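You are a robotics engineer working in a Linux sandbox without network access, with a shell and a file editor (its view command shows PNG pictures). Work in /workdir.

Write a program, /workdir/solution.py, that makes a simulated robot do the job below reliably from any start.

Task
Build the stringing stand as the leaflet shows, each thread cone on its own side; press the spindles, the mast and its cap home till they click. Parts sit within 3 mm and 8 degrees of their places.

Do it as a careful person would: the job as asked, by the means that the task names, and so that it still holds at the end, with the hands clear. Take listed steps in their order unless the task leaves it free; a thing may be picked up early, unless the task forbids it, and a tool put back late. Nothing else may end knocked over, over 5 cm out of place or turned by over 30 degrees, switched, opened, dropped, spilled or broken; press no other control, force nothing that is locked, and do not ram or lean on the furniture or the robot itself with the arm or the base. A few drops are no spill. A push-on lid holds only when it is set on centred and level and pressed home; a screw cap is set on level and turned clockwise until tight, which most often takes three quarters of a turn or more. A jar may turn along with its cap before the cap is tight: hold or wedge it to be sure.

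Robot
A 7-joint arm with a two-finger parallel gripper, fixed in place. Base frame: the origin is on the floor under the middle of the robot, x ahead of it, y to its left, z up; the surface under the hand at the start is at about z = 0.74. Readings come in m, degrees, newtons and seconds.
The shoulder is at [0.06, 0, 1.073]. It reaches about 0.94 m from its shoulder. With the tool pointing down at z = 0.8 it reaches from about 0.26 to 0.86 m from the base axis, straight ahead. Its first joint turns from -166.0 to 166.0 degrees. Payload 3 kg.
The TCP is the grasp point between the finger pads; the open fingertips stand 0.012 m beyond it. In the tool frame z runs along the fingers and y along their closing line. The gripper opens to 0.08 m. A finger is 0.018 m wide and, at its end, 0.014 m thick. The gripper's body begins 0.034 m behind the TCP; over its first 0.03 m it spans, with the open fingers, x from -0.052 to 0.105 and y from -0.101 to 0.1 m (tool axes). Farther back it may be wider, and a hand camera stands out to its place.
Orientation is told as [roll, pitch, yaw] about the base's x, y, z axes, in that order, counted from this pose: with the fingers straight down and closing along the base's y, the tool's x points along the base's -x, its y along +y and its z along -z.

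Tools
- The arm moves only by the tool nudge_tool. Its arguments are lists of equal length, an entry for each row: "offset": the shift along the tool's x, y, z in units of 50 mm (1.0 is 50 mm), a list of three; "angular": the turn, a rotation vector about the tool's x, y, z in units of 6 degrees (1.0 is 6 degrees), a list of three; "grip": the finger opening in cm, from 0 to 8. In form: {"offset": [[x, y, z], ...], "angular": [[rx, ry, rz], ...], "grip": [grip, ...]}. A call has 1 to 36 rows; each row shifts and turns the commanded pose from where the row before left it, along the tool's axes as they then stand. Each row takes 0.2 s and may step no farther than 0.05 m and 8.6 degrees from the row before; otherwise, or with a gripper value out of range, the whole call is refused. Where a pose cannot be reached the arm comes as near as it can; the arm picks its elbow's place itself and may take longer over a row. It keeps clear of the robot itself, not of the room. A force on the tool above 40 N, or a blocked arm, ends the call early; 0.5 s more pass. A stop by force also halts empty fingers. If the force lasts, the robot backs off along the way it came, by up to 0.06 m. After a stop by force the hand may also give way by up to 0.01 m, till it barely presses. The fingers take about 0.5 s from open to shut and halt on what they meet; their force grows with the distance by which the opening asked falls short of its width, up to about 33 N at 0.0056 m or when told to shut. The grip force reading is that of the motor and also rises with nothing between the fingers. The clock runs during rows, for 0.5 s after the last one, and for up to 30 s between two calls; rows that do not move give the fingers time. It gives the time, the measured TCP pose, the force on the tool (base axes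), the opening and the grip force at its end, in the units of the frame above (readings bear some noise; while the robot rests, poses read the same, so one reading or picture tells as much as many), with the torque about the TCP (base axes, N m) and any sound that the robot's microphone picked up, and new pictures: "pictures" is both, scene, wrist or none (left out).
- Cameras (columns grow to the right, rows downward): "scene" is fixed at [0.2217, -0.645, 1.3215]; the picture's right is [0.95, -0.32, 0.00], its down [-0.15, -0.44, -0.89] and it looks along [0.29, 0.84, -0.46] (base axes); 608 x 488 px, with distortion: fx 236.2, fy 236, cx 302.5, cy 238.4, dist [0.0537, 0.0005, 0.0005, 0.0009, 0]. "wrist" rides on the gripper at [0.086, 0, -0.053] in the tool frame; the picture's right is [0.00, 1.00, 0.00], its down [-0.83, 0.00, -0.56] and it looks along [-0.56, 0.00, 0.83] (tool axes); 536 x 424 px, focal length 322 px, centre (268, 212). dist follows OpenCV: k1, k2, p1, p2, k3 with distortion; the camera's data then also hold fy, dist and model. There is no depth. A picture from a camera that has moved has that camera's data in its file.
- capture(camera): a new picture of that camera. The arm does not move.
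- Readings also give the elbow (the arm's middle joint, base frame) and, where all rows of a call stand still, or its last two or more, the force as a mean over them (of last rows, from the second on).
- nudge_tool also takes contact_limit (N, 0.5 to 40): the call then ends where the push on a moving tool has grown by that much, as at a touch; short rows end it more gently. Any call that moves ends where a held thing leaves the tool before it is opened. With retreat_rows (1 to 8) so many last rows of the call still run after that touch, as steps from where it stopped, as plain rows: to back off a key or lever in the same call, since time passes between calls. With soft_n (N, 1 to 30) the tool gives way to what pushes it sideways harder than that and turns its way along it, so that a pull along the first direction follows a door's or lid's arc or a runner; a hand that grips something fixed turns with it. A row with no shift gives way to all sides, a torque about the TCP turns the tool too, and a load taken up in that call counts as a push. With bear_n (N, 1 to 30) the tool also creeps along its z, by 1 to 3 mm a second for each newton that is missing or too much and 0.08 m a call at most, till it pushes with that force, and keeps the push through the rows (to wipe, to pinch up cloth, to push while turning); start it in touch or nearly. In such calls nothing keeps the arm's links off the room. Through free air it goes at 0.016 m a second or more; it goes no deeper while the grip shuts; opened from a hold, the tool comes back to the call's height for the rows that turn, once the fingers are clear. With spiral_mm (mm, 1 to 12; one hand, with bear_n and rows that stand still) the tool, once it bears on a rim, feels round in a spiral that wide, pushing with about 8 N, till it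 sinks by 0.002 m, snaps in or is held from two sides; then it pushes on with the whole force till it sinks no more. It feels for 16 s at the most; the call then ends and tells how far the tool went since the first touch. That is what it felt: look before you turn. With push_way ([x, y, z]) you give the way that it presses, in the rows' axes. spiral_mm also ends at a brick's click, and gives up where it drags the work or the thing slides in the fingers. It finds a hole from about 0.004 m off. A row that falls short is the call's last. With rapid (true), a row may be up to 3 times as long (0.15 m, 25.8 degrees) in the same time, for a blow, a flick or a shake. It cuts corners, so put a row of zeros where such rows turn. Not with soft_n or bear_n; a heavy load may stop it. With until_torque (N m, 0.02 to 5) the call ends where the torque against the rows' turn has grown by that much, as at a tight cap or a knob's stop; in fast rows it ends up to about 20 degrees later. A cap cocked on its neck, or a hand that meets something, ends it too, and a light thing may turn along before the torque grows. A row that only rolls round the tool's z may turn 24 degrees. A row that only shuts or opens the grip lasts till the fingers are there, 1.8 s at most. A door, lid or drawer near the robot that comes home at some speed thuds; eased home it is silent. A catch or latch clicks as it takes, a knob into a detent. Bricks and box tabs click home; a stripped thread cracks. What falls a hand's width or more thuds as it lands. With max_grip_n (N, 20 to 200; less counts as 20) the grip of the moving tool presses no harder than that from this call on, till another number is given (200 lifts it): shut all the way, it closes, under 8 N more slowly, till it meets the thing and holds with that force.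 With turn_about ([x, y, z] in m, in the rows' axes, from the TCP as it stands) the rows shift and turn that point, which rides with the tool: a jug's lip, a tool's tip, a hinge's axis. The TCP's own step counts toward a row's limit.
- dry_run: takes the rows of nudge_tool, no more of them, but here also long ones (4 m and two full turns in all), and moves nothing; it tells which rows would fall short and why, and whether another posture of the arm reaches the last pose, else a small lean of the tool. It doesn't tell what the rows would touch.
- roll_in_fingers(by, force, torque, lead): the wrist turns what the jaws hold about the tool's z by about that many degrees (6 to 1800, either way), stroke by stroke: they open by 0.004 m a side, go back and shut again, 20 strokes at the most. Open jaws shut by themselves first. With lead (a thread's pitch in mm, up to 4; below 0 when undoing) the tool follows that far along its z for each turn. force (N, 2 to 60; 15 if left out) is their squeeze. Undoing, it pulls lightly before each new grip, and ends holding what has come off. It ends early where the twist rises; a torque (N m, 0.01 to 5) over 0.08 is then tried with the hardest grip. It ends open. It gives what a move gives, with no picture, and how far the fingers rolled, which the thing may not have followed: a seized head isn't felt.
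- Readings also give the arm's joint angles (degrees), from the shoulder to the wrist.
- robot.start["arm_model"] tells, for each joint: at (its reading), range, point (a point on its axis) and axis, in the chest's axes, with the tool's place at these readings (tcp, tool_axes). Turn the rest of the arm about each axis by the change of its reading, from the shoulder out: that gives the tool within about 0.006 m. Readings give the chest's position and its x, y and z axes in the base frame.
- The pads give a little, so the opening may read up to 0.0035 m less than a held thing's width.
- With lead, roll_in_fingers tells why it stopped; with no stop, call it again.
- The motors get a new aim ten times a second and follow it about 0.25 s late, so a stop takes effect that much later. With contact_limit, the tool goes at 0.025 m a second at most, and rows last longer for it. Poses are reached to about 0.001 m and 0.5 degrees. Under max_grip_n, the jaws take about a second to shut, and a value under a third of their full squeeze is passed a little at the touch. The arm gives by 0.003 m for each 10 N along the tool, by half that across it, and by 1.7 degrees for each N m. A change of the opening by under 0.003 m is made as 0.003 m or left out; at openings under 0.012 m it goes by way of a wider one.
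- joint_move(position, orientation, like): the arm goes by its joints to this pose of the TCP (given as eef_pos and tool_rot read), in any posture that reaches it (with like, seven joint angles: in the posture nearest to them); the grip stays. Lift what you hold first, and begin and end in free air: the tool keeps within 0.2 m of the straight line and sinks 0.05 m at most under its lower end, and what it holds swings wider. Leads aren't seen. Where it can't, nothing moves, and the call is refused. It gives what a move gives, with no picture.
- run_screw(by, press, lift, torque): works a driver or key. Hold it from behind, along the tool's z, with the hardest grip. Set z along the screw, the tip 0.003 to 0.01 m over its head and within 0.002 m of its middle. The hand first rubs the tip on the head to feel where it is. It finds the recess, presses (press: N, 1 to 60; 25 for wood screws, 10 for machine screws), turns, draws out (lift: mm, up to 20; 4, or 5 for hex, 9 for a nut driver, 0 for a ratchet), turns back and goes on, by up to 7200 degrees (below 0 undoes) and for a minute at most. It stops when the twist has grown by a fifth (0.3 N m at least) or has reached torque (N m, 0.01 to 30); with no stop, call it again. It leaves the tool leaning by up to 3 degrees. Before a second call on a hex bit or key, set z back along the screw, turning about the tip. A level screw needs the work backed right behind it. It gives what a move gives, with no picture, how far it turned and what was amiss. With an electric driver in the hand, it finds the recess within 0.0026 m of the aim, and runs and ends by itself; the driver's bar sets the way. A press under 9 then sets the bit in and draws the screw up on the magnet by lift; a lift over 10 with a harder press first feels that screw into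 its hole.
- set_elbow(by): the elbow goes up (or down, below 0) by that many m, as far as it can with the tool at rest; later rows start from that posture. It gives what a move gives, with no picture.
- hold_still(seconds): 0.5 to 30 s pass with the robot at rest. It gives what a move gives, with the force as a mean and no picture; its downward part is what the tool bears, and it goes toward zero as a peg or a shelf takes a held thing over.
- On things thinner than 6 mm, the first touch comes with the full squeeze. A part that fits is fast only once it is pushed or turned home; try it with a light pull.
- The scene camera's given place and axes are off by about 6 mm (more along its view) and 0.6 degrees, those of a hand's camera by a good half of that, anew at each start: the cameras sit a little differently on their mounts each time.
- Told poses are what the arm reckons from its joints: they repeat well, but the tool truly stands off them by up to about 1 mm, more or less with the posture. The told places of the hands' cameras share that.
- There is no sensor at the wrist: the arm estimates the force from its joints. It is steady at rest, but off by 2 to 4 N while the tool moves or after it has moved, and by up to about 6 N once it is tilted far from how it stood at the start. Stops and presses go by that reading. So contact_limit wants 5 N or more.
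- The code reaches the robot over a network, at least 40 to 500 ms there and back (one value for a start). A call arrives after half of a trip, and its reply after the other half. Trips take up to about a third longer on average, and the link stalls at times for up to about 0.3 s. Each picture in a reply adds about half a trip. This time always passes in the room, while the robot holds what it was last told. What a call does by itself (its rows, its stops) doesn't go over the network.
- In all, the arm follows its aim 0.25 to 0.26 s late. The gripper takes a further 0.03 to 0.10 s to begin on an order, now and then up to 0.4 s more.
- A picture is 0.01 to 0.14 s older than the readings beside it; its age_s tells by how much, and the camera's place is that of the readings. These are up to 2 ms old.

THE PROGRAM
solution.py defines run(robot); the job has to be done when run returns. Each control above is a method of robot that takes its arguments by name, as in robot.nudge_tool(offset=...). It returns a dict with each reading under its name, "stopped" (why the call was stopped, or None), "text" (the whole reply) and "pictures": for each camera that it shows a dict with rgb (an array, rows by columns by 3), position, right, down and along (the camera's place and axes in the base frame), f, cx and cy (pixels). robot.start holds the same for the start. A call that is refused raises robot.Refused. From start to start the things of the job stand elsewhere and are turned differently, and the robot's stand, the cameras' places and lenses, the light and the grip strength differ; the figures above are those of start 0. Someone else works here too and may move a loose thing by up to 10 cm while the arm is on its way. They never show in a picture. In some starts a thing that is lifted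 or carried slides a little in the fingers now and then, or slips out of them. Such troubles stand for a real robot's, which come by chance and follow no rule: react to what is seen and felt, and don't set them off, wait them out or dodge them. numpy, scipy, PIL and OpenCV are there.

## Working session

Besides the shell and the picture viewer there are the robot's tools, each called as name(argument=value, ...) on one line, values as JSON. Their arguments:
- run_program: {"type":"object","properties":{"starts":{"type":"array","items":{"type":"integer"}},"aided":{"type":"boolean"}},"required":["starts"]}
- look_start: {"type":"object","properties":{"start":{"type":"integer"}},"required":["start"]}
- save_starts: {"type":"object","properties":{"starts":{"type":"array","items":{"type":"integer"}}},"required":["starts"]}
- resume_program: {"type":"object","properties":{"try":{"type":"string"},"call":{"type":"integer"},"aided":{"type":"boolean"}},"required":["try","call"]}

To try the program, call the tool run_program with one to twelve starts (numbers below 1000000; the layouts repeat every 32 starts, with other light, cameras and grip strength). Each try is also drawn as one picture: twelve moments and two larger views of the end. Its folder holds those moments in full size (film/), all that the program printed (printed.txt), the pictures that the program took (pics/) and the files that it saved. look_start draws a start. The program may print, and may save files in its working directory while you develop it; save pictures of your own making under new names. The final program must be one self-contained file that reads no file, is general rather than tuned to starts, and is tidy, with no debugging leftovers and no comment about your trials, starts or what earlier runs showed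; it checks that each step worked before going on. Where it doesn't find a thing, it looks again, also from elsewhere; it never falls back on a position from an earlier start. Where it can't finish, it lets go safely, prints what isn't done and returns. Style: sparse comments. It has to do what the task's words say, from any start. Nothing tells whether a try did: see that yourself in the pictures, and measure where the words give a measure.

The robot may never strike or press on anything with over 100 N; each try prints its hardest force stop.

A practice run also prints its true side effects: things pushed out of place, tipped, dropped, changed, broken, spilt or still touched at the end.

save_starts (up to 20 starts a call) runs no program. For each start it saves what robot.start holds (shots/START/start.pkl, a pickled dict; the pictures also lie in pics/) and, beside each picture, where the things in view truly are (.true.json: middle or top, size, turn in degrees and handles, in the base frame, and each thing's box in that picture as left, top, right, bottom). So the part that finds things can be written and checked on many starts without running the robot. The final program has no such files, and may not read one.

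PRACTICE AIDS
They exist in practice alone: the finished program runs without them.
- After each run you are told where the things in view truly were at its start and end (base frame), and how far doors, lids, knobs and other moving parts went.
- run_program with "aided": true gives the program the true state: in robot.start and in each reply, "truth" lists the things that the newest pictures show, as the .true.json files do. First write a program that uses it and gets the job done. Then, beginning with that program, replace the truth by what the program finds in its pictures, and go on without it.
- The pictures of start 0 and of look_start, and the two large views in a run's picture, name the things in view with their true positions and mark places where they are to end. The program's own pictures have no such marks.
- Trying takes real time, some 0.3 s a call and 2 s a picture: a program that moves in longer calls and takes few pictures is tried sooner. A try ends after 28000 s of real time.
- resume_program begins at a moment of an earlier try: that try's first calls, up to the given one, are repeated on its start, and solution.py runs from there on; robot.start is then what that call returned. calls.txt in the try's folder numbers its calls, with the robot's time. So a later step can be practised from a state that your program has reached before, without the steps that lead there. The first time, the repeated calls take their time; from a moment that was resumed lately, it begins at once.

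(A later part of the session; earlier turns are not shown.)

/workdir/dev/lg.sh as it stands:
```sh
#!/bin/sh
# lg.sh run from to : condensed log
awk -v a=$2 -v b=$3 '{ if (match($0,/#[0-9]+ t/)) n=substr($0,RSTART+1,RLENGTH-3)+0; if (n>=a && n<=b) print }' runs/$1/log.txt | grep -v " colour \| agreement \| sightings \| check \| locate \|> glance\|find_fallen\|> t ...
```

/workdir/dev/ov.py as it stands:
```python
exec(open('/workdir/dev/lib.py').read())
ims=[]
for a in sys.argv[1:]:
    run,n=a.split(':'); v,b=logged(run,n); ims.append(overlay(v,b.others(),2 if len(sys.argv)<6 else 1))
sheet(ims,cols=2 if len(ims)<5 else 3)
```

```bash
cd /workdir && dev/lg.sh 025_start74 583 800 140 | grep -v "^> sight\|^< \|^#.* x[12] \|> mount\|> fetch\|> make_room\|> take_hold\|> review" | head -120; dev/lg.sh 025_start74 140 200 140 | head -70
```

```text
#583 t1653.6 x18 [0.5038, -0.1859, 0.8451] [-0.1, -30.0, -28.1] F[0.1, -1.5, -1.7] w0.0374 
#584 t1657.0 x12 [0.5054, -0.1855, 0.7936] [-0.1, -30.0, -28.1] F[1.4, 1.0, -2.0] w0.0374 
fit_near view585 mast[0.6539 -0.2657 0.7467 y63.2 t90.0] -> (0.3514 [0.6555 -0.2661 0.7467 y63.2 t90.0]) s0.35
#586 t1660.6 x9 [0.5069, -0.1857, 0.7606] [-0.3, -29.5, -28.4] F[1.4, 1.8, -1.9] w0.0374 
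#588 t1663.6 x5 [0.5067, -0.1853, 0.7553] [-0.3, -29.5, -28.4] F[1.8, 1.9, -1.7] w0.0374 
#590 t1666.9 x4 [0.5065, -0.1853, 0.7845] [-0.2, -29.5, -28.4] F[0.4, 0.6, -2.7] w0.0144 
> put_down mast[0.6552 -0.2661 0.7767 y-61.4 t90.3] [0.6101 -0.2397 0.7400 y-23.5 t0.0]
fit_held view591 mast[0.6552 -0.2661 0.7767 y-61.4 t90.3] -> 0.536 s0.35
#592 t1677.3 x36 [0.6139, -0.2329, 1.0146] [-0.3, 60.0, 66.2] F[3.2, -0.1, -3.8] w0.0144 
#594 t1681.7 x12 [0.6133, -0.2324, 0.9369] [0.6, 59.6, 67.4] F[3.5, 0.0, -1.6] w0.0144 
fit_held view595 mast[0.6096 -0.2389 0.7693 y-113.2 t0.3] -> 0.5569 s0.50
#596 t1687.2 x17 [0.6182, -0.2336, 0.908] [-0.2, 55.8, 66.1] F[2.0, -0.4, 0.0] w0.0144 
> release mast[0.6104 -0.2402 0.7366 y-114.1 t1.3] [0.6101 -0.2397 0.7400 y-23.5 t0.0] None
#598 t1691.3 x9 [0.6248, -0.218, 0.969] [-0.3, 55.8, 66.1] F[2.9, 0.7, -2.3] w0.0264 
choose mast -> (mast[0.6101 -0.2397 0.7400 y-23.5 t0.0] (0.6101 -0.2397 0.9100 y-23.5 p15.0)) s0.50
> retrace mast[0.6101 -0.2397 0.7400 y-23.5 t0.0]
tell_ends (view607 view610 view613) (view600 view602 view604) mast[0.5784 -0.2023 0.7433 y-144.5 t86.0] -> True s0.43
choose mast -> (mast[0.5801 -0.2001 0.7448 y-83.0 t85.4] None) s0.43
> relay mast[0.5801 -0.2001 0.7448 y-83.0 t85.4]
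> pick mast[0.5801 -0.2001 0.7448 y-83.0 t85.4] (0.5537 -0.2683 0.7601 y-117.0 p35.0)
#614 t1771.8 x10 [0.5548, -0.2686, 0.8476] [0.4, 35.0, -116.6] F[1.1, 1.8, -3.1] w0.0298 
#615 t1775.0 x11 [0.5532, -0.2683, 0.7984] [-0.1, 35.1, -117.4] F[-0.6, 0.5, -0.4] w0.0298 
fit_near view616 mast[0.5801 -0.2001 0.7448 y-83.0 t85.4] -> (0.5433 [0.5799 -0.2015 0.7448 y-83.0 t85.4]) s0.54
#617 t1778.6 x9 [0.5536, -0.2696, 0.7616] [-0.1, 35.1, -116.9] F[0.9, 0.3, -2.8] w0.0298 
#619 t1781.7 x5 [0.5532, -0.2698, 0.7559] [0.0, 34.6, -116.9] F[-0.4, 0.1, 1.1] w0.0298 
#621 t1785.3 x4 [0.5528, -0.2694, 0.7847] [-0.2, 35.0, -117.0] F[1.0, 1.4, -2.7] w0.0146 
> put_down mast[0.5859 -0.2039 0.7742 y-119.1 t85.9] [0.6101 -0.2397 0.7400 y-23.5 t0.0]
fit_held view622 mast[0.5859 -0.2039 0.7742 y-119.1 t85.9] -> 0.5446 s0.51
#623 t1794.7 x36 [0.5533, -0.2689, 0.948] [-0.2, 35.0, -117.0] F[-0.1, 1.0, -1.8] w0.0146 
#625 t1803.9 x36 [0.5668, -0.2395, 0.9516] [-0.1, -22.1, 66.9] F[0.0, 0.2, -3.8] w0.0146 
#626 t1808.8 x20 [0.6096, -0.2406, 0.8947] [0.0, -50.1, 156.7] F[3.1, 1.5, -3.1] w0.0146 
#627 t1811.9 x11 [0.6089, -0.2405, 0.8457] [0.0, -50.1, 156.2] F[3.2, 1.6, -4.2] w0.0146 
fit_held view628 mast[0.6093 -0.2400 0.7703 y155.8 t0.6] -> 0.3514 s0.27
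#629 t1818.0 x20 [0.6095, -0.2398, 0.8159] [0.4, -51.0, 156.4] F[2.2, 0.8, -2.4] w0.0146 stopped in row 20:  changed by as much as was asked
> release mast[0.6101 -0.2401 0.7408 y156.3 t0.2] [0.6101 -0.2397 0.7400 y-23.5 t0.0] None
#631 t1823.5 x19 [0.6216, -0.245, 0.9154] [0.0, -51.0, 156.3] F[2.2, 1.5, -4.7] w0.0268  out of reach, approached as far as the arm can: row
choose mast -> (mast[0.6101 -0.2397 0.7400 y-23.5 t0.0] (0.6101 -0.2397 0.9100 y-23.5 p15.0)) s0.27
> retrace mast[0.6101 -0.2397 0.7400 y-23.5 t0.0]
tell_ends (view641 view644 view647) (view634 view636 view638) mast[0.6063 -0.2396 0.7458 y-91.7 t90.8] -> True s0.08
choose mast -> (mast[0.6081 -0.2399 0.7467 y-116.4 t89.9] None) s0.08
> relay mast[0.6081 -0.2399 0.7467 y-116.4 t89.9]
> pick mast[0.6081 -0.2399 0.7467 y-116.4 t89.9] (0.4965 -0.1914 0.7550 y-23.5 p15.0)
#648 t1919.2 x12 [0.4969, -0.1912, 0.8424] [0.2, 15.2, -23.8] F[2.4, 0.7, -2.6] w0.037 
#649 t1922.4 x11 [0.4969, -0.1921, 0.794] [-0.3, 15.1, -23.4] F[1.8, 1.5, -3.8] w0.037 
fit_near view650 mast[0.6081 -0.2399 0.7467 y-116.4 t89.9] -> (0.5978 [0.6087 -0.2398 0.7467 y-116.3 t89.9]) s0.53
#651 t1926.0 x9 [0.4966, -0.1906, 0.757] [0.1, 14.9, -23.3] F[0.0, 0.9, -3.8] w0.037 
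#653 t1928.8 x5 [0.4973, -0.1917, 0.7545] [0.1, 14.9, -23.3] F[-0.4, 0.7, -2.0] w0.037 stopped in row 3:  changed by as much as was asked; t
#656 t1933.1 x4 [0.4972, -0.1922, 0.7852] [0.1, 14.9, -23.3] F[0.1, 0.9, -2.6] w0.0144 
> put_down mast[0.6086 -0.2402 0.7763 y100.7 t89.9] [0.6646 -0.2634 0.7473 y156.5 t90.0]
fit_held view657 mast[0.6086 -0.2402 0.7763 y100.7 t89.9] -> 0.5142 s0.55
#658 t1936.7 x7 [0.5539, -0.2142, 0.8359] [0.1, 14.1, -23.3] F[1.2, 1.3, -4.2] w0.0144 
#659 t1940.0 x12 [0.5535, -0.2139, 0.7847] [-0.3, 14.1, -23.9] F[1.2, 1.2, -4.8] w0.0144 
fit_held view660 mast[0.6639 -0.2634 0.7764 y-116.6 t90.0] -> 0.5226 s0.56
#661 t1945.8 x19 [0.5536, -0.2145, 0.756] [0.2, 14.3, -23.3] F[2.0, 0.4, -2.7] w0.0144 stopped in row 18:  changed by as much as was asked; 
> release mast[0.6648 -0.2621 0.7478 y163.4 t89.9] [0.6646 -0.2634 0.7473 y156.5 t90.0] None
#663 t1949.8 x8 [0.5582, -0.2169, 0.8139] [0.1, 14.3, -23.3] F[0.7, 0.2, -3.0] w0.0264 
choose mast -> (mast[0.6646 -0.2634 0.7473 y156.5 t90.0] None) s0.56
> retrace mast[0.6646 -0.2634 0.7473 y156.5 t90.0]
tell_ends (view672 view675 view678) (view665 view667 view669) mast[0.6634 -0.2638 0.7446 y-115.9 t89.8] -> True s0.11
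choose mast -> (mast[0.6645 -0.2629 0.7467 y77.8 t89.9] None) s0.11
> relay mast[0.6645 -0.2629 0.7467 y77.8 t89.9]
> pick mast[0.6645 -0.2629 0.7467 y77.8 t89.9] (0.5084 -0.1955 0.7564 y-17.3 p-30.0)
#679 t2037.0 x21 [0.508, -0.1955, 0.8443] [-0.1, -30.1, -17.1] F[-0.1, -0.1, -0.8] w0.0397 
#680 t2040.2 x11 [0.5092, -0.1953, 0.7954] [-0.1, -30.0, -17.6] F[-0.1, -0.5, -1.2] w0.0397 
fit_near view681 mast[0.6645 -0.2629 0.7467 y77.8 t89.9] -> (0.3629 [0.6668 -0.2623 0.7467 y77.9 t89.9]) s0.36
#682 t2043.7 x9 [0.5106, -0.1956, 0.7582] [0.5, -30.0, -17.4] F[-0.6, 2.5, -2.0] w0.0397 
#684 t2046.6 x5 [0.5106, -0.1951, 0.7553] [0.0, -29.8, -17.4] F[-2.6, 2.0, 1.3] w0.0397 stopped in row 5:  changed by as much as was asked; 
#687 t2051.0 x4 [0.5116, -0.1964, 0.7841] [0.3, -29.6, -17.2] F[-1.2, -0.2, -3.4] w0.0144 
> put_down mast[0.6730 -0.2459 0.7751 y121.7 t89.7] [0.6101 -0.2397 0.7400 y-23.5 t0.0]
fit_held view688 mast[0.6730 -0.2459 0.7751 y121.7 t89.7] -> 0.565 s0.59
#689 t2061.0 x35 [0.6131, -0.2327, 0.9868] [-0.5, 60.0, 66.0] F[1.9, -0.1, -2.3] w0.0144 
#690 t2064.3 x12 [0.6126, -0.2328, 0.9366] [0.3, 59.9, 66.7] F[2.6, 0.6, -2.0] w0.0144 
fit_held view691 mast[0.6096 -0.2395 0.7701 y-113.3 t0.0] -> 0.5367 s0.55
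#692 t2070.1 x18 [0.6175, -0.2337, 0.907] [-0.1, 58.9, 66.4] F[2.7, -0.4, 0.8] w0.0144 
> release mast[0.6107 -0.2392 0.7376 y-113.7 t1.2] [0.6101 -0.2397 0.7400 y-23.5 t0.0] None
#694 t2074.3 x9 [0.6237, -0.2181, 0.97] [-0.1, 58.9, 66.4] F[3.3, -0.6, -1.8] w0.0264 
choose mast -> (mast[0.6101 -0.2397 0.7400 y-23.5 t0.0] (0.6101 -0.2397 0.9100 y-23.5 p15.0)) s0.55
> retrace mast[0.6101 -0.2397 0.7400 y-23.5 t0.0]
tell_ends (view703 view706 view709) (view696 view698 view700) mast[0.6167 -0.2386 0.7439 y-89.1 t85.5] -> True s0.18
choose mast -> (mast[0.6180 -0.2370 0.7441 y-92.3 t85.0] None) s0.18
> relay mast[0.6180 -0.2370 0.7441 y-92.3 t85.0]
> pick mast[0.6180 -0.2370 0.7441 y-92.3 t85.0] (0.6030 -0.2568 0.7549 y53.2 p20.0)
#710 t2165.1 x26 [0.6032, -0.256, 0.8465] [0.2, 20.3, 53.5] F[2.8, 1.0, -1.8] w0.0395 
#711 t2168.2 x11 [0.6029, -0.2564, 0.7984] [-0.1, 19.6, 53.4] F[1.5, 2.0, -0.8] w0.0395 
fit_near view712 mast[0.6180 -0.2370 0.7441 y-92.3 t85.0] -> (0.4746 [0.6181 -0.2365 0.7441 y-92.5 t85.0]) s0.46
#713 t2171.9 x10 [0.6029, -0.2563, 0.7564] [0.2, 20.3, 53.0] F[1.7, 1.8, -2.0] w0.0395 
#715 t2174.7 x5 [0.6031, -0.2566, 0.7553] [0.1, 20.3, 52.9] F[1.3, 1.6, -1.3] w0.0395 stopped in row 4:  changed by as much as was asked; th
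#718 t2179.0 x4 [0.6032, -0.2568, 0.786] [0.1, 20.2, 53.0] F[2.0, 0.2, -1.3] w0.0144 
> put_down mast[0.6181 -0.2370 0.7742 y-128.1 t85.1] [0.6646 -0.2634 0.7473 y156.5 t90.0]
fit_held view719 mast[0.6181 -0.2370 0.7742 y-128.1 t85.1] -> 0.5768 s0.49
#720 t2184.5 x17 [0.629, -0.2471, 0.8351] [-0.1, 17.1, -23.3] F[2.4, 2.1, -3.6] w0.0144 
#721 t2187.6 x11 [0.6296, -0.2486, 0.7855] [-0.1, 17.1, -23.8] F[1.8, -0.2, -3.2] w0.0144 
fit_held view722 mast[0.6647 -0.2643 0.7772 y-75.9 t90.2] -> 0.5306 s0.46
#723 t2193.4 x19 [0.6299, -0.2487, 0.7557] [0.1, 18.8, -23.8] F[2.7, 0.1, -2.9] w0.0144 stopped in row 19:  changed by as much as was asked;
> release mast[0.6653 -0.2638 0.7470 y148.6 t89.8] [0.6646 -0.2634 0.7473 y156.5 t90.0] None
#725 t2197.5 x8 [0.6352, -0.2512, 0.8123] [0.1, 18.8, -23.8] F[2.2, 0.7, -4.1] w0.0264 
!! Trouble fetch the hand can't get at it
> recover the hand can't get at it mast
#726 t2199.6 x6 [0.6357, -0.2518, 0.863] [0.1, 18.8, -23.8] F[1.9, 0.6, -2.0] w0.0264 
choose mast -> (mast[0.6646 -0.2634 0.7473 y156.5 t90.0] None) s0.46
> retrace mast[0.6646 -0.2634 0.7473 y156.5 t90.0]
tell_ends (view735 view738 view741) (view728 view730 view732) mast[0.6516 -0.2594 0.7439 y-113.1 t90.1] -> True s0.11
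choose mast -> (mast[0.6524 -0.2589 0.7464 y53.6 t90.2] None) s0.11
> relay mast[0.6524 -0.2589 0.7464 y53.6 t90.2]
> pick mast[0.6524 -0.2589 0.7464 y53.6 t90.2] (0.5855 -0.2290 0.7555 y150.0 p35.0)
#742 t2286.1 x36 [0.5838, -0.229, 0.8877] [-0.1, 34.1, 137.1] F[1.8, -0.8, -2.3] w0.0401 
#743 t2287.8 x4 [0.5861, -0.2285, 0.8435] [-0.3, 35.1, 150.0] F[1.0, 0.0, -0.7] w0.0401 
#744 t2291.2 x12 [0.5849, -0.2299, 0.7935] [0.5, 34.7, 150.0] F[2.0, 0.6, -2.1] w0.0401 
fit_near view745 mast[0.6524 -0.2589 0.7464 y53.6 t90.2] -> (0.4995 [0.6515 -0.2580 0.7464 y53.8 t90.2]) s0.45
#746 t2294.6 x9 [0.5845, -0.228, 0.7572] [-0.3, 35.1, 150.0] F[0.3, -0.2, -1.1] w0.0401 
#748 t2297.4 x5 [0.5843, -0.228, 0.7557] [-0.2, 35.0, 150.0] F[0.3, 0.2, -0.5] w0.0401 stopped in row 4:  changed by as much as was asked; t
#751 t2301.8 x4 [0.5841, -0.2284, 0.7862] [-0.3, 35.1, 150.0] F[2.8, 0.7, -2.0] w0.0144 
> put_down mast[0.6480 -0.2649 0.7762 y12.2 t90.3] [0.5000 -0.1917 0.7400 y-23.5 t0.0]
fit_held view752 mast[0.6480 -0.2649 0.7762 y12.2 t90.3] -> 0.5515 s0.48
#753 t2310.5 x32 [0.4957, -0.2043, 0.895] [0.0, -54.3, 66.5] F[0.7, 2.7, -2.4] w0.0144 
#754 t2313.6 x11 [0.4958, -0.2031, 0.8461] [0.0, -54.3, 66.5] F[1.1, 1.2, -2.9] w0.0144 
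fit_held view755 mast[0.5005 -0.1909 0.7706 y66.5 t0.1] -> 0.4692 s0.47
#756 t2319.6 x20 [0.4955, -0.2044, 0.8153] [0.0, -54.3, 66.5] F[0.7, 1.8, -1.6] w0.0144 stopped in row 20:  changed by as much as was asked;
> release mast[0.5001 -0.1932 0.7398 y66.3 t0.5] [0.5000 -0.1917 0.7400 y-23.5 t0.0] None
#758 t2325.8 x19 [0.488, -0.2202, 0.969] [0.0, -54.5, 66.4] F[0.9, 1.3, -0.6] w0.0264 
#140 t419.0 x12 [0.2824, -0.4695, 0.8494] [0.0, -55.3, 20.0] F[0.1, 1.4, -0.5] w0.012 
fit_held view141 spindle[0.2919 -0.4651 0.7708 y16.3 t0.6] -> 0.5825 s0.58
#142 t424.8 x20 [0.2832, -0.4702, 0.8187] [0.1, -55.3, 20.5] F[0.0, -0.6, -0.2] w0.012 stopped in row 19:  changed by as much as was asked; 
> release spindle[0.2925 -0.4654 0.7402 y17.1 t0.6] [0.2917 -0.4655 0.7400 y-63.5 t0.0] None
#143 t426.1 x2 [0.2832, -0.4701, 0.8187] [0.1, -55.3, 20.5] F[0.1, -0.4, -0.9] w0.0249 
#144 t428.6 x8 [0.2675, -0.4759, 0.8717] [0.1, -55.2, 20.5] F[-1.8, 1.0, -0.8] w0.0249 
choose spindle for the violet cone -> (spindle[0.2917 -0.4655 0.7400 y-63.5 t0.0] (0.2917 -0.4655 0.8190 y-45.5 p15.0)) s0.58
> review spindle[0.2917 -0.4655 0.7400 y-63.5 t0.0]
> retrace spindle[0.2917 -0.4655 0.7400 y-63.5 t0.0]
tell_ends (view153 view156 view159) (view146 view148 view150) spindle[0.2923 -0.4674 0.7398 y-64.0 t0.2] -> True s0.09
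choose spindle for the violet cone -> (spindle[0.2923 -0.4669 0.7403 y-1.2 t0.2] (0.2924 -0.4666 0.8193 y-75.5 p15.0)) s0.09
> pick spindle[0.2923 -0.4669 0.7403 y-1.2 t0.2] (0.2924 -0.4666 0.8193 y-75.5 p15.0)
> take_hold spindle[0.2923 -0.4669 0.7403 y-1.2 t0.2] (0.2924 -0.4666 0.8193 y-75.5 p15.0)
#160 t488.7 x7 [0.2925, -0.4672, 0.8883] [0.1, 15.0, -75.4] F[1.0, 2.1, -1.3] w0.035 
#161 t490.4 x4 [0.2922, -0.4661, 0.8711] [0.1, 15.1, -75.6] F[1.0, 1.3, -2.2] w0.035 
fit_near view162 spindle[0.2923 -0.4669 0.7403 y-1.2 t0.2] -> (0.6841 [0.2924 -0.4671 0.7403 y-1.2 t0.2]) s0.68
#163 t494.6 x12 [0.2923, -0.4672, 0.8213] [0.1, 15.1, -75.6] F[0.8, 1.6, -1.0] w0.035 
#164 t495.7 x1 [0.2923, -0.4664, 0.8193] [0.1, 15.1, -75.6] F[-0.4, 1.7, -1.4] w0.035 
#165 t497.3 x2 [0.2922, -0.4667, 0.8197] [-0.1, 14.6, -75.7] F[0.2, 1.5, -2.0] w0.0123 
#166 t499.1 x4 [0.292, -0.4667, 0.8501] [-0.4, 15.1, -75.8] F[0.4, 0.0, -3.1] w0.012 
< spindle[0.2914 -0.4666 0.7707 y-1.2 t0.5]
> line_up spindle[0.2914 -0.4666 0.7707 y-1.2 t0.5] spindle for the violet cone
#167 t502.3 x10 [0.4782, -0.515, 0.9261] [0.2, 14.6, -51.0] F[0.2, 1.8, -1.2] w0.012 
#168 t505.6 x12 [0.4777, -0.5163, 0.8749] [0.2, 14.6, -51.0] F[1.8, 2.4, -1.1] w0.012 
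> sight spindle[0.4782 -0.5165 0.7955 y23.5 t0.3] spindle for the violet cone
fit_held view169 spindle[0.4782 -0.5165 0.7955 y23.5 t0.3] -> 0.5407 s0.47
fit_base view169 -> [0.5041 -0.4464 0.7400 y-126.4 t0.0] s0.72
< [0.4787 -0.5147 0.7510 y-126.4 t0.0]
#170 t509.0 x5 [0.4777, -0.5159, 0.8631] [-0.5, 14.7, -50.7] F[2.7, 2.0, -2.7] w0.012 stopped in row 5:  changed by as much as was asked; th
#171 t510.2 x1 [0.4778, -0.5148, 0.8504] [-0.5, 14.7, -50.7] F[2.4, -0.2, -1.9] w0.012 
> insert spindle[0.4781 -0.5145 0.7709 y24.0 t0.3] spindle for the violet cone
> sight spindle[0.4781 -0.5145 0.7709 y24.0 t0.3] spindle for the violet cone
fit_held view172 spindle[0.4781 -0.5145 0.7709 y24.0 t0.3] -> 0.5688 s0.48
fit_base view172 -> [0.5037 -0.4466 0.7400 y-126.4 t0.0] s0.70
< [0.4783 -0.5148 0.7510 y-126.4 t0.0]
#173 t512.6 x1 [0.478, -0.5153, 0.8497] [-0.4, 14.8, -50.7] F[1.7, 0.8, -1.5] w0.012 
#174 t513.7 x1 [0.4788, -0.5156, 0.8497] [-0.6, 14.9, -50.7] F[0.2, 1.2, 0.7] w0.012 
#175 t515.3 x7 [0.4792, -0.5159, 0.8497] [-0.5, 14.7, -50.7] F[1.3, 0.3, -0.6] w0.012 stopped in row 3:  changed by as much as was asked; th
#176 t516.8 x3 [0.4788, -0.516, 0.8542] [-0.5, 14.7, -50.7] F[1.6, -0.2, -2.2] w0.012 
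> sight spindle[0.4786 -0.5154 0.7746 y24.0 t0.7] spindle for the violet cone
fit_held view177 spindle[0.4786 -0.5154 0.7746 y24.0 t0.7] -> 0.5517 s0.37
fit_base view177 -> [0.5037 -0.4468 0.7402 y-126.4 t0.0] s0.70
< [0.4783 -0.5150 0.7510 y-126.4 t0.0]
#178 t519.2 x1 [0.4781, -0.5157, 0.8533] [-0.4, 14.6, -50.7] F[1.5, -0.2, -2.2] w0.012 
#179 t521.1 x10 [0.4788, -0.516, 0.8499] [-0.5, 14.7, -50.7] F[1.4, 0.0, -1.8] w0.012 stopped in row 5:  changed by as much as was asked; th
#180 t522.6 x3 [0.478, -0.5155, 0.8544] [-0.5, 14.7, -50.7] F[0.5, 0.3, -2.7] w0.012 
> sight spindle[0.4779 -0.5151 0.7750 y24.0 t0.3] spindle for the violet cone
fit_held view181 spindle[0.4779 -0.5151 0.7750 y24.0 t0.3] -> 0.5573 s0.40
fit_base view181 -> [0.5038 -0.4466 0.7402 y-126.4 t0.0] s0.70
< [0.4784 -0.5148 0.7510 y-126.4 t0.0]
#182 t525.0 x1 [0.4791, -0.5159, 0.8534] [-0.5, 14.8, -50.7] F[0.1, 1.1, -3.0] w0.012 
#183 t527.3 x10 [0.4796, -0.5159, 0.8498] [-0.5, 14.7, -50.7] F[0.8, 0.5, -2.3] w0.012 stopped in row 6:  changed by as much as was asked; t
#184 t528.8 x3 [0.4793, -0.5156, 0.8549] [-0.5, 14.7, -50.7] F[0.8, 0.6, -3.1] w0.012 
> sight spindle[0.4793 -0.5153 0.7755 y24.0 t0.3] spindle for the violet cone
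fit_held view185 spindle[0.4793 -0.5153 0.7755 y24.0 t0.3] -> 0.5527 s0.39
fit_base view185 -> [0.5037 -0.4464 0.7404 y-126.4 t0.0] s0.70
< [0.4782 -0.5147 0.7510 y-126.4 t0.0]
#186 t531.1 x1 [0.4788, -0.5146, 0.8535] [-0.4, 14.5, -50.7] F[2.7, 0.4, -3.8] w0.012 
#187 t532.2 x1 [0.4773, -0.5145, 0.8528] [-0.5, 14.6, -50.7] F[2.1, 0.6, -2.6] w0.012 
#188 t533.3 x1 [0.4778, -0.5137, 0.8525] [-0.5, 14.6, -50.7] F[1.3, 0.7, -3.0] w0.012 
#189 t535.1 x9 [0.4778, -0.5137, 0.8499] [-0.5, 14.7, -50.7] F[0.6, 0.6, -1.7] w0.012 stopped in row 4:  changed by as much as was asked; th
#190 t536.6 x3 [0.4775, -0.5138, 0.8545] [-0.5, 14.7, -50.7] F[-0.2, 0.7, -2.2] w0.012 
> sight spindle[0.4771 -0.5134 0.7751 y24.0 t0.4] spindle for the violet cone
fit_held view191 spindle[0.4771 -0.5134 0.7751 y24.0 t0.4] -> 0.5558 s0.59
fit_base view191 -> [0.5038 -0.4468 0.7403 y-126.4 t0.0] s0.71
< [0.4784 -0.5150 0.7510 y-126.4 t0.0]
#192 t539.0 x1 [0.4784, -0.514, 0.8536] [-0.6, 14.9, -50.7] F[-1.0, 0.4, -1.8] w0.012 
#193 t540.1 x1 [0.4794, -0.5146, 0.8523] [-0.7, 14.7, -50.7] F[-0.6, -0.7, -1.2] w0.012 
#194 t541.2 x1 [0.48, -0.5141, 0.8514] [-0.8, 14.8, -50.8] F[-1.1, -1.3, -1.1] w0.012 
#195 t542.8 x8 [0.4802, -0.5141, 0.8497] [-0.6, 14.7, -50.7] F[0.5, -0.8, -0.3] w0.012 stopped in row 4:  changed by as much as was asked; t
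```

```bash
cd /workdir && cat dev/ovh.py; python3 dev/ov.py 025_start74:162 025_start74:169 025_start74:181 025_start74:277;  dev/lg.sh 025_start74 758 800 140 | grep -v "^> sight\|^< \|^#.* x[12] \|> mount\|> fetch\|> make_room\|> take_hold\|> review" | head -40
```

```text
exec(open('/workdir/dev/lib.py').read())
ims=[]
for a in sys.argv[1:]:
    run,n=a.split(':'); v,b=logged(run,int(n)); p=b.on(b.arm)[0]; p.gripped=p.place; s=b.fit_held(v,p); print(a,s)
    ims.append(overlay(v,models([p]),1))
sheet(ims,cols=4)
#758 t2325.8 x19 [0.488, -0.2202, 0.969] [0.0, -54.5, 66.4] F[0.9, 1.3, -0.6] w0.0264 
choose mast -> (mast[0.5000 -0.1917 0.7400 y-23.5 t0.0] (0.5000 -0.1917 0.9100 y-23.5 p15.0)) s0.47
> retrace mast[0.5000 -0.1917 0.7400 y-23.5 t0.0]
tell_ends (view767 view770 view773) (view760 view762 view764) mast[0.4996 -0.1987 0.7361 y64.8 t0.3] -> True s0.05
choose mast -> (mast[0.4984 -0.1974 0.7399 y67.2 t0.2] (0.4985 -0.1967 0.9099 y-22.8 p15.0)) s0.05
> pick mast[0.4984 -0.1974 0.7399 y67.2 t0.2] (0.4985 -0.1967 0.9099 y-22.8 p15.0)
#774 t2401.9 x9 [0.4987, -0.1965, 0.9693] [0.2, 15.0, -22.7] F[2.4, 0.6, -2.0] w0.0369 
fit_near view776 mast[0.4984 -0.1974 0.7399 y67.2 t0.2] -> (0.4233 [0.4988 -0.1973 0.7399 y66.4 t0.2]) s0.42
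#777 t2407.4 x13 [0.4989, -0.1975, 0.9117] [0.2, 15.0, -23.3] F[3.4, 1.2, -0.7] w0.0369 
#780 t2411.8 x4 [0.499, -0.1962, 0.939] [0.2, 15.0, -23.3] F[1.5, 1.5, -2.0] w0.0146 
> line_up mast[0.4994 -0.1957 0.7691 y66.6 t0.2] mast
#781 t2415.2 x13 [0.4744, -0.4156, 1.0465] [-0.3, 14.9, -36.6] F[1.5, 0.4, -2.6] w0.0146  out of reach, approached as far as the arm can: ro
!! Trouble travel the arm was stopped on its way
> recover the arm was stopped on its way mast
#783 t2418.2 x3 [0.4601, -0.4071, 1.1307] [0.1, 14.8, -45.5] F[0.6, 0.9, -3.2] w0.0146 
> line_up mast[0.4609 -0.4075 0.9609 y44.5 t0.3] mast
#785 t2420.7 x5 [0.463, -0.4075, 1.1276] [0.1, 14.8, -44.9] F[0.2, 1.2, -3.2] w0.0146  out of reach, approached as far as the arm can: row 1
!! Trouble travel the arm was stopped on its way
> recover the arm was stopped on its way mast
> line_up mast[0.4610 -0.4034 0.9607 y45.1 t0.2] mast
#789 t2425.3 x5 [0.4667, -0.4069, 1.1233] [-0.2, 14.9, -44.2] F[1.2, 0.8, -3.7] w0.0146  out of reach, approached as far as the arm can: row
!! Trouble travel the arm was stopped on its way
> recover the arm was stopped on its way mast
> line_up mast[0.4605 -0.4049 0.9606 y44.8 t0.2] mast
#793 t2430.1 x5 [0.4646, -0.408, 1.1236] [0.1, 14.5, -44.6] F[2.2, 1.0, -3.0] w0.0146  out of reach, approached as far as the arm can: row 1
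!! Trouble travel the arm was stopped on its way
> stand_back 
> put_down mast[0.4660 -0.4090 0.9538 y45.4 t0.6]
fit_held view794 mast[0.4660 -0.4090 0.9538 y45.4 t0.6] -> 0.5876 s0.59
#795 t2435.3 x7 [0.3866, -0.3113, 1.0513] [-0.1, 15.1, -43.7] F[1.3, 0.1, -2.9] w0.0 stopped in row 5: the held thing left the tool; the com
!! Trouble travel the arm was stopped on its way
#796 t2443.4 x36 [0.3874, -0.3129, 0.8904] [-0.1, 15.2, -43.7] F[0.0, 0.0, -2.3] w0.0 
#797 t2450.3 x30 [0.3879, -0.312, 0.7666] [0.3, 14.9, -43.6] F[0.0, 1.6, 1.4] w0.0 stopped in row 30:  changed by as much as was asked; the 
#799 t2464.1 x16 [0.3889, -0.3116, 1.0492] [-0.1, 15.2, -43.8] F[0.9, 1.8, -3.0] w0.015 
```

View /workdir/tmp/a.png

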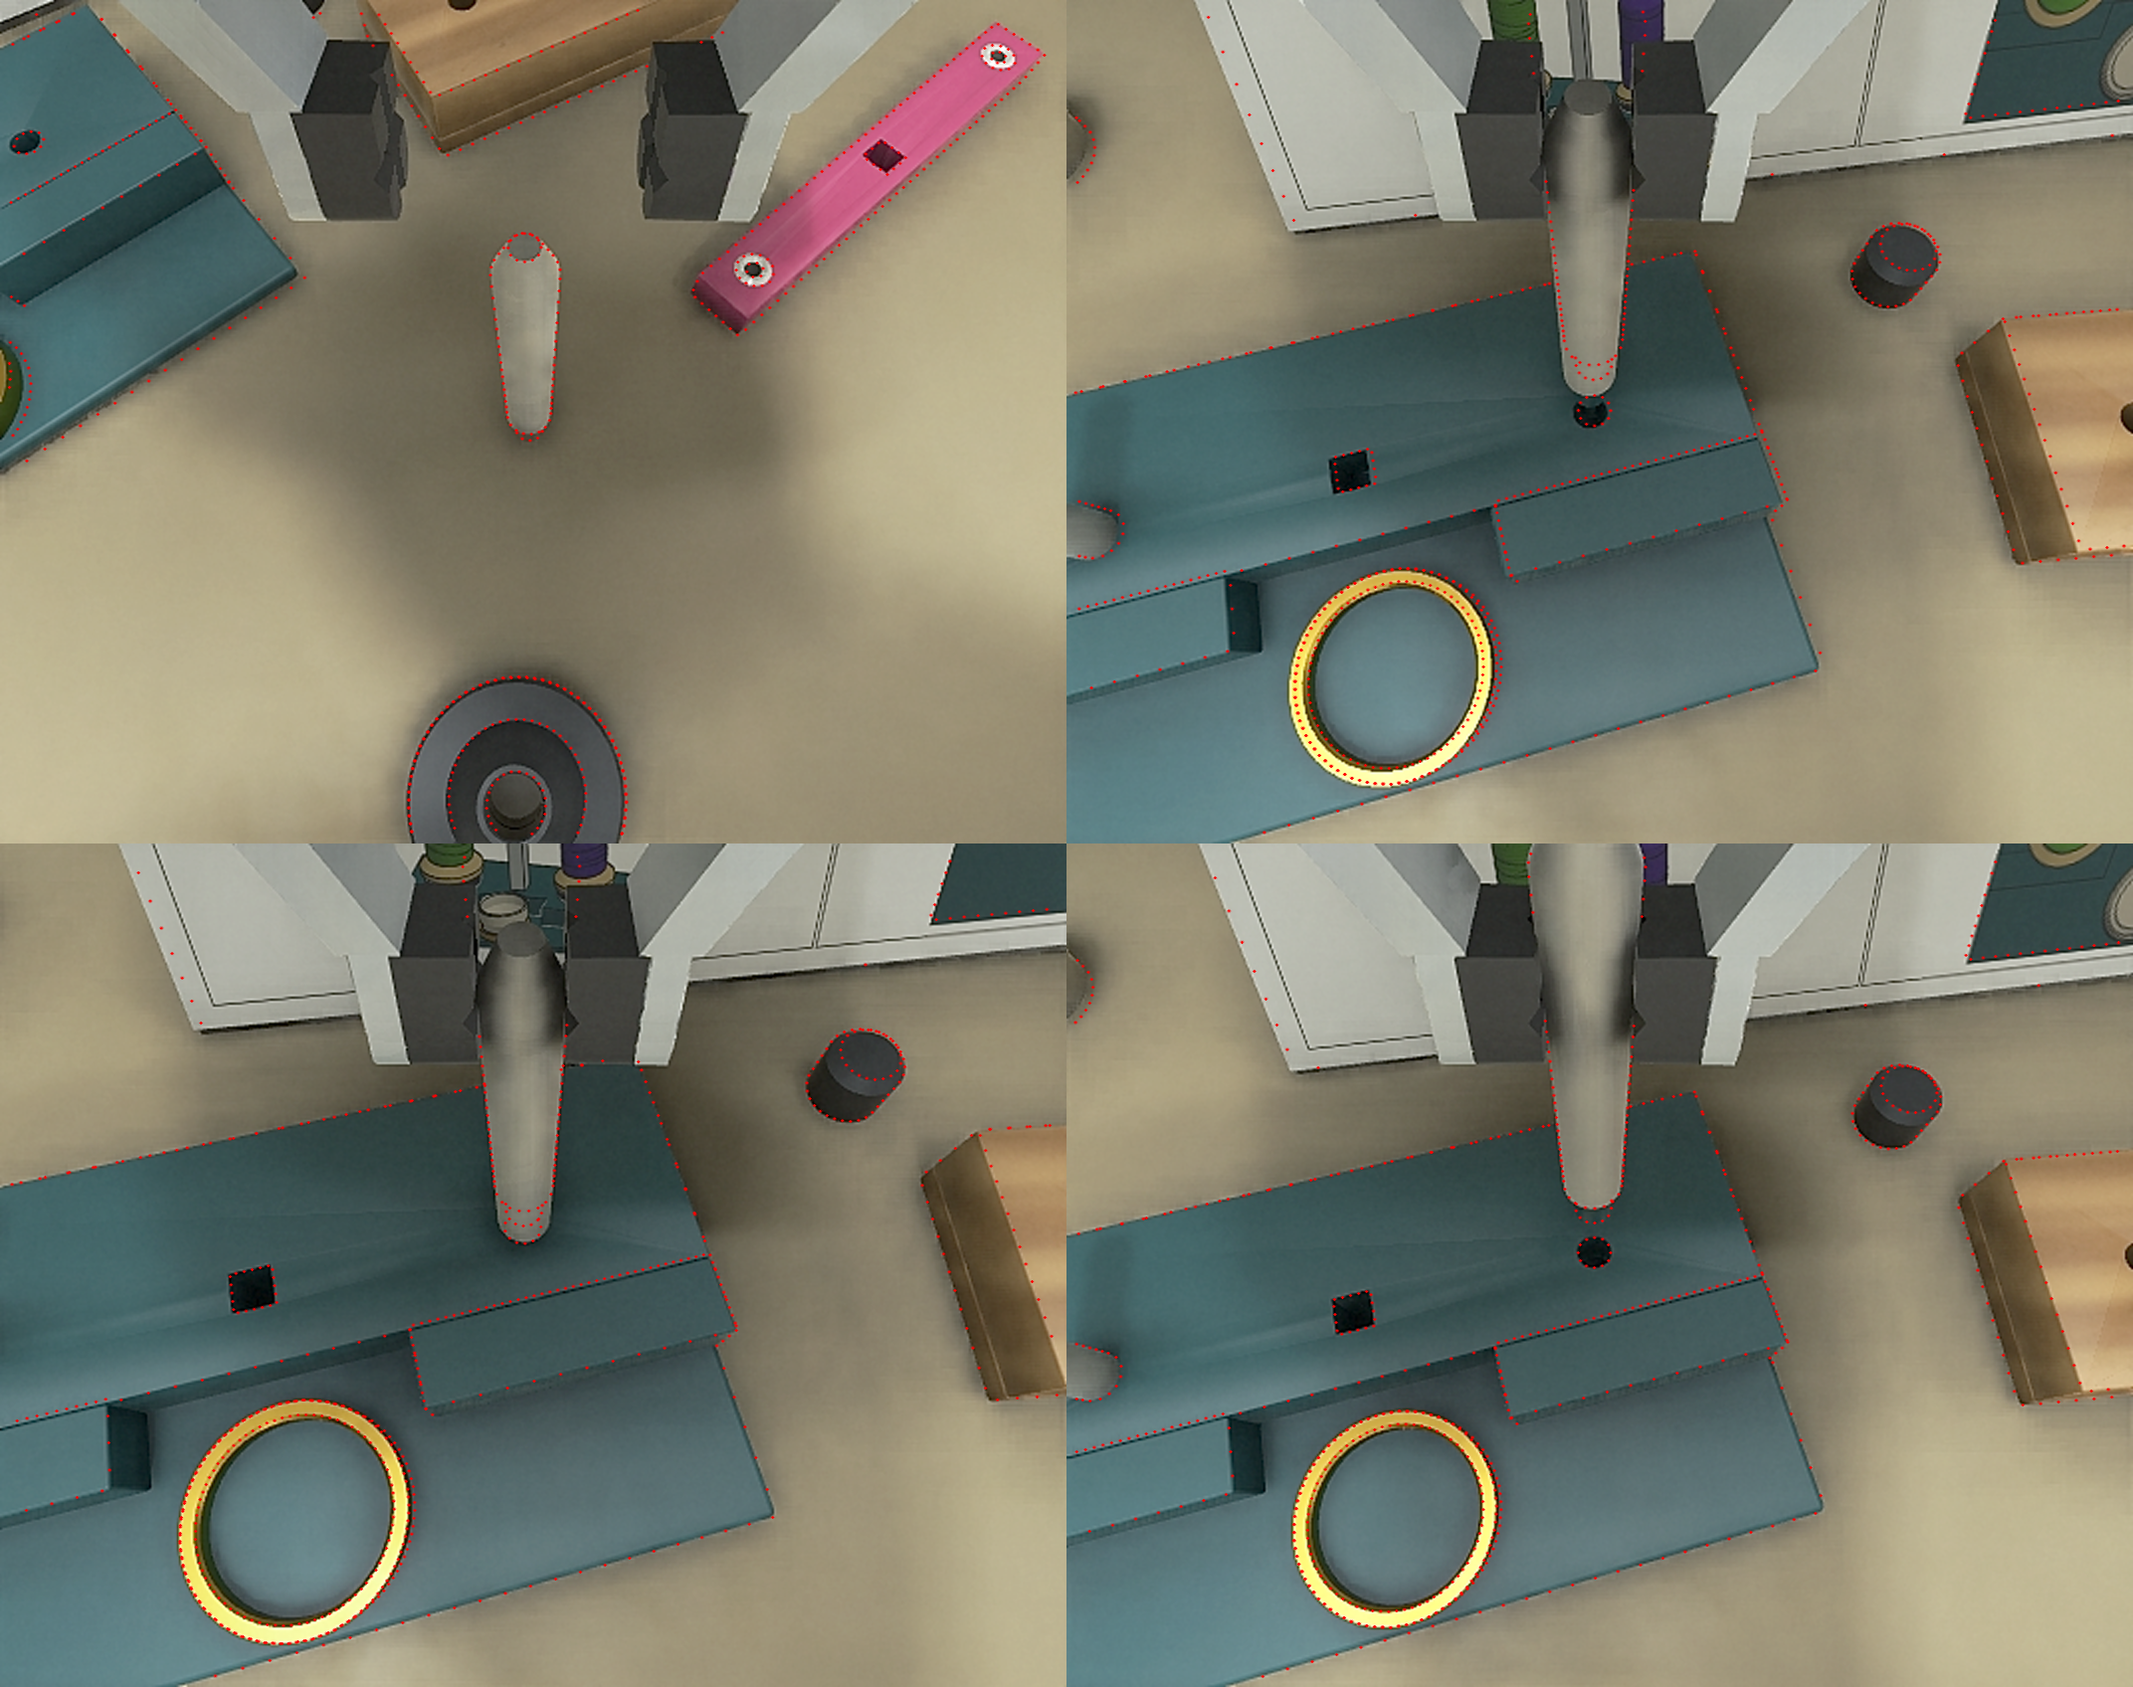

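```bash
cd /workdir && grep -n "#7[5-9][0-9] t" runs/025_start74/log.txt | sed 's/  */ /g' | cut -c1-420 | tail -32; grep -c "out of reach" runs/02[1-5]*/log.txt | grep -v ":0"
```

```text
1282: #757 t2321.1 x2 [0.4955, -0.2044, 0.8153] [0.0, -54.3, 66.5] F[0.7, 1.6, -1.9] w0.0264 j3=61.9 j5=-3.7 
1283: #758 t2325.8 x19 [0.488, -0.2202, 0.969] [0.0, -54.5, 66.4] F[0.9, 1.3, -0.6] w0.0264 j3=82.7 j5=3.5 
1289: #759 t2331.7 x23 [0.4453, -0.1683, 1.1304] [0.1, 14.8, -23.4] F[0.9, -0.4, -2.6] w0.0798 j3=126.4 j5=-18.0 
1291: #761 t2335.8 x12 [0.5005, -0.1916, 1.0987] [0.3, 15.3, 56.5] F[1.8, 1.1, -2.7] w0.0798 j3=114.9 j5=-39.2 
1293: #763 t2341.7 x21 [0.5002, -0.1916, 1.1015] [0.3, 15.0, -83.6] F[0.2, 1.4, -3.0] w0.0798 j3=119.2 j5=-2.3 
1297: #765 t2375.1 x9 [0.4986, -0.1992, 0.9651] [-0.1, 15.4, -24.3] F[0.7, -0.4, -2.0] w0.0798 j3=111.0 j5=12.7 
1298: #766 t2376.2 x1 [0.499, -0.1978, 0.9661] [-0.1, 14.8, -24.3] F[0.8, -0.3, -1.7] w0.0798 j3=110.4 j5=12.3 
1300: #768 t2380.3 x12 [0.5002, -0.1985, 0.9655] [0.1, 15.0, 55.8] F[3.1, -0.4, -1.8] w0.0798 j3=109.0 j5=-20.6 
1301: #769 t2381.4 x1 [0.4988, -0.1992, 0.9657] [0.1, 15.0, 55.6] F[2.6, 0.0, -1.9] w0.0798 j3=109.0 j5=-21.0 
1303: #771 t2387.1 x20 [0.4984, -0.1985, 0.9661] [0.3, 15.0, -84.5] F[1.3, 0.7, -2.4] w0.0798 j3=96.9 j5=26.5 
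1304: #772 t2388.3 x1 [0.4986, -0.1998, 0.9654] [0.0, 15.1, -84.2] F[1.7, 0.8, -1.4] w0.0798 j3=98.3 j5=26.9 
1312: #774 t2401.9 x9 [0.4987, -0.1965, 0.9693] [0.2, 15.0, -22.7] F[2.4, 0.6, -2.0] w0.0369 j3=109.8 j5=11.6 
1313: #775 t2403.0 x1 [0.499, -0.196, 0.9692] [-0.4, 14.9, -22.9] F[2.5, 1.3, -1.8] w0.0369 j3=109.5 j5=11.2 
1315: #777 t2407.4 x13 [0.4989, -0.1975, 0.9117] [0.2, 15.0, -23.3] F[3.4, 1.2, -0.7] w0.0369 j3=117.6 j5=21.2 
1316: #778 t2408.6 x1 [0.4991, -0.1961, 0.9096] [0.2, 15.0, -23.3] F[3.6, 1.6, -1.2] w0.0369 j3=117.8 j5=21.5 
1317: #779 t2410.1 x2 [0.4991, -0.1961, 0.9097] [0.2, 15.0, -23.3] F[3.6, 1.6, -1.2] w0.0146 j3=117.8 j5=21.5 
1318: #780 t2411.8 x4 [0.499, -0.1962, 0.939] [0.2, 15.0, -23.3] F[1.5, 1.5, -2.0] w0.0146 j3=114.4 j5=16.4 
1322: #781 t2415.2 x13 [0.4744, -0.4156, 1.0465] [-0.3, 14.9, -36.6] F[1.5, 0.4, -2.6] w0.0146 j3=92.4 j5=46.5 out of reach, approached as far as the arm can: row 10 (row 10: joint 1 at its end (1 is at the shoulder); short by 0.004 m and 0.0 degrees)
1325: #782 t2416.4 x1 [0.4746, -0.414, 1.0483] [0.2, 15.2, -36.5] F[2.0, 0.5, -4.1] w0.0146 j3=92.6 j5=46.3 
1329: #783 t2418.2 x3 [0.4601, -0.4071, 1.1307] [0.1, 14.8, -45.5] F[0.6, 0.9, -3.2] w0.0146 j3=87.0 j5=43.2 
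1333: #785 t2420.7 x5 [0.463, -0.4075, 1.1276] [0.1, 14.8, -44.9] F[0.2, 1.2, -3.2] w0.0146 j3=92.8 j5=37.2 out of reach, approached as far as the arm can: row 1 (row 1: joint 1 at its end (1 is at the shoulder); short by 0.026 m and 2.0 degrees)
1336: #786 t2421.8 x1 [0.4629, -0.4081, 1.1297] [0.1, 14.7, -45.0] F[0.0, 0.0, -2.5] w0.0146 j3=92.9 j5=37.2 
1340: #787 t2423.1 x1 [0.4615, -0.4031, 1.1306] [-0.2, 15.1, -45.0] F[0.7, 0.7, -3.0] w0.0146 j3=92.2 j5=36.7 
1344: #789 t2425.3 x5 [0.4667, -0.4069, 1.1233] [-0.2, 14.9, -44.2] F[1.2, 0.8, -3.7] w0.0146 j3=94.4 j5=36.1 out of reach, approached as far as the arm can: row 1 (row 1: joint 1 at its end (1 is at the shoulder); short by 0.02 m and 1.0 degrees)
1347: #790 t2426.4 x1 [0.4681, -0.4058, 1.1253] [-0.2, 14.9, -44.1] F[0.7, 0.8, -4.7] w0.0146 j3=93.2 j5=37.4 
1351: #791 t2427.6 x1 [0.4604, -0.4044, 1.1305] [-0.1, 14.9, -45.2] F[1.5, 0.7, -3.8] w0.0146 j3=91.9 j5=36.9 
1355: #793 t2430.1 x5 [0.4646, -0.408, 1.1236] [0.1, 14.5, -44.6] F[2.2, 1.0, -3.0] w0.0146 j3=93.0 j5=37.6 out of reach, approached as far as the arm can: row 1 (row 1: joint 1 at its end (1 is at the shoulder); short by 0.02 m and 1.0 degrees)
1361: #795 t2435.3 x7 [0.3866, -0.3113, 1.0513] [-0.1, 15.1, -43.7] F[1.3, 0.1, -2.9] w0.0 j3=75.7 j5=38.7 stopped in row 5: the held thing left the tool; the commanded pose is now the measured one heard: thud
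1363: #796 t2443.4 x36 [0.3874, -0.3129, 0.8904] [-0.1, 15.2, -43.7] F[0.0, 0.0, -2.3] w0.0 j3=97.8 j5=51.0 
1364: #797 t2450.3 x30 [0.3879, -0.312, 0.7666] [0.3, 14.9, -43.6] F[0.0, 1.6, 1.4] w0.0 j3=116.4 j5=64.4 stopped in row 30: the force on the tool changed by as much as was asked; the commanded po
1365: #798 t2451.8 x2 [0.3877, -0.3123, 0.7666] [0.3, 14.8, -43.5] F[-0.2, 0.1, 1.9] w0.015 j3=116.4 j5=64.5 
1366: #799 t2464.1 x16 [0.3889, -0.3116, 1.0492] [-0.1, 15.2, -43.8] F[0.9, 1.8, -3.0] w0.015 j3=76.4 j5=37.7 
runs/024_start74/log.txt:4
runs/024_start83/log.txt:1
runs/025_start74/log.txt:10
runs/025_start85/log.txt:5
runs/025_start87/log.txt:3
```

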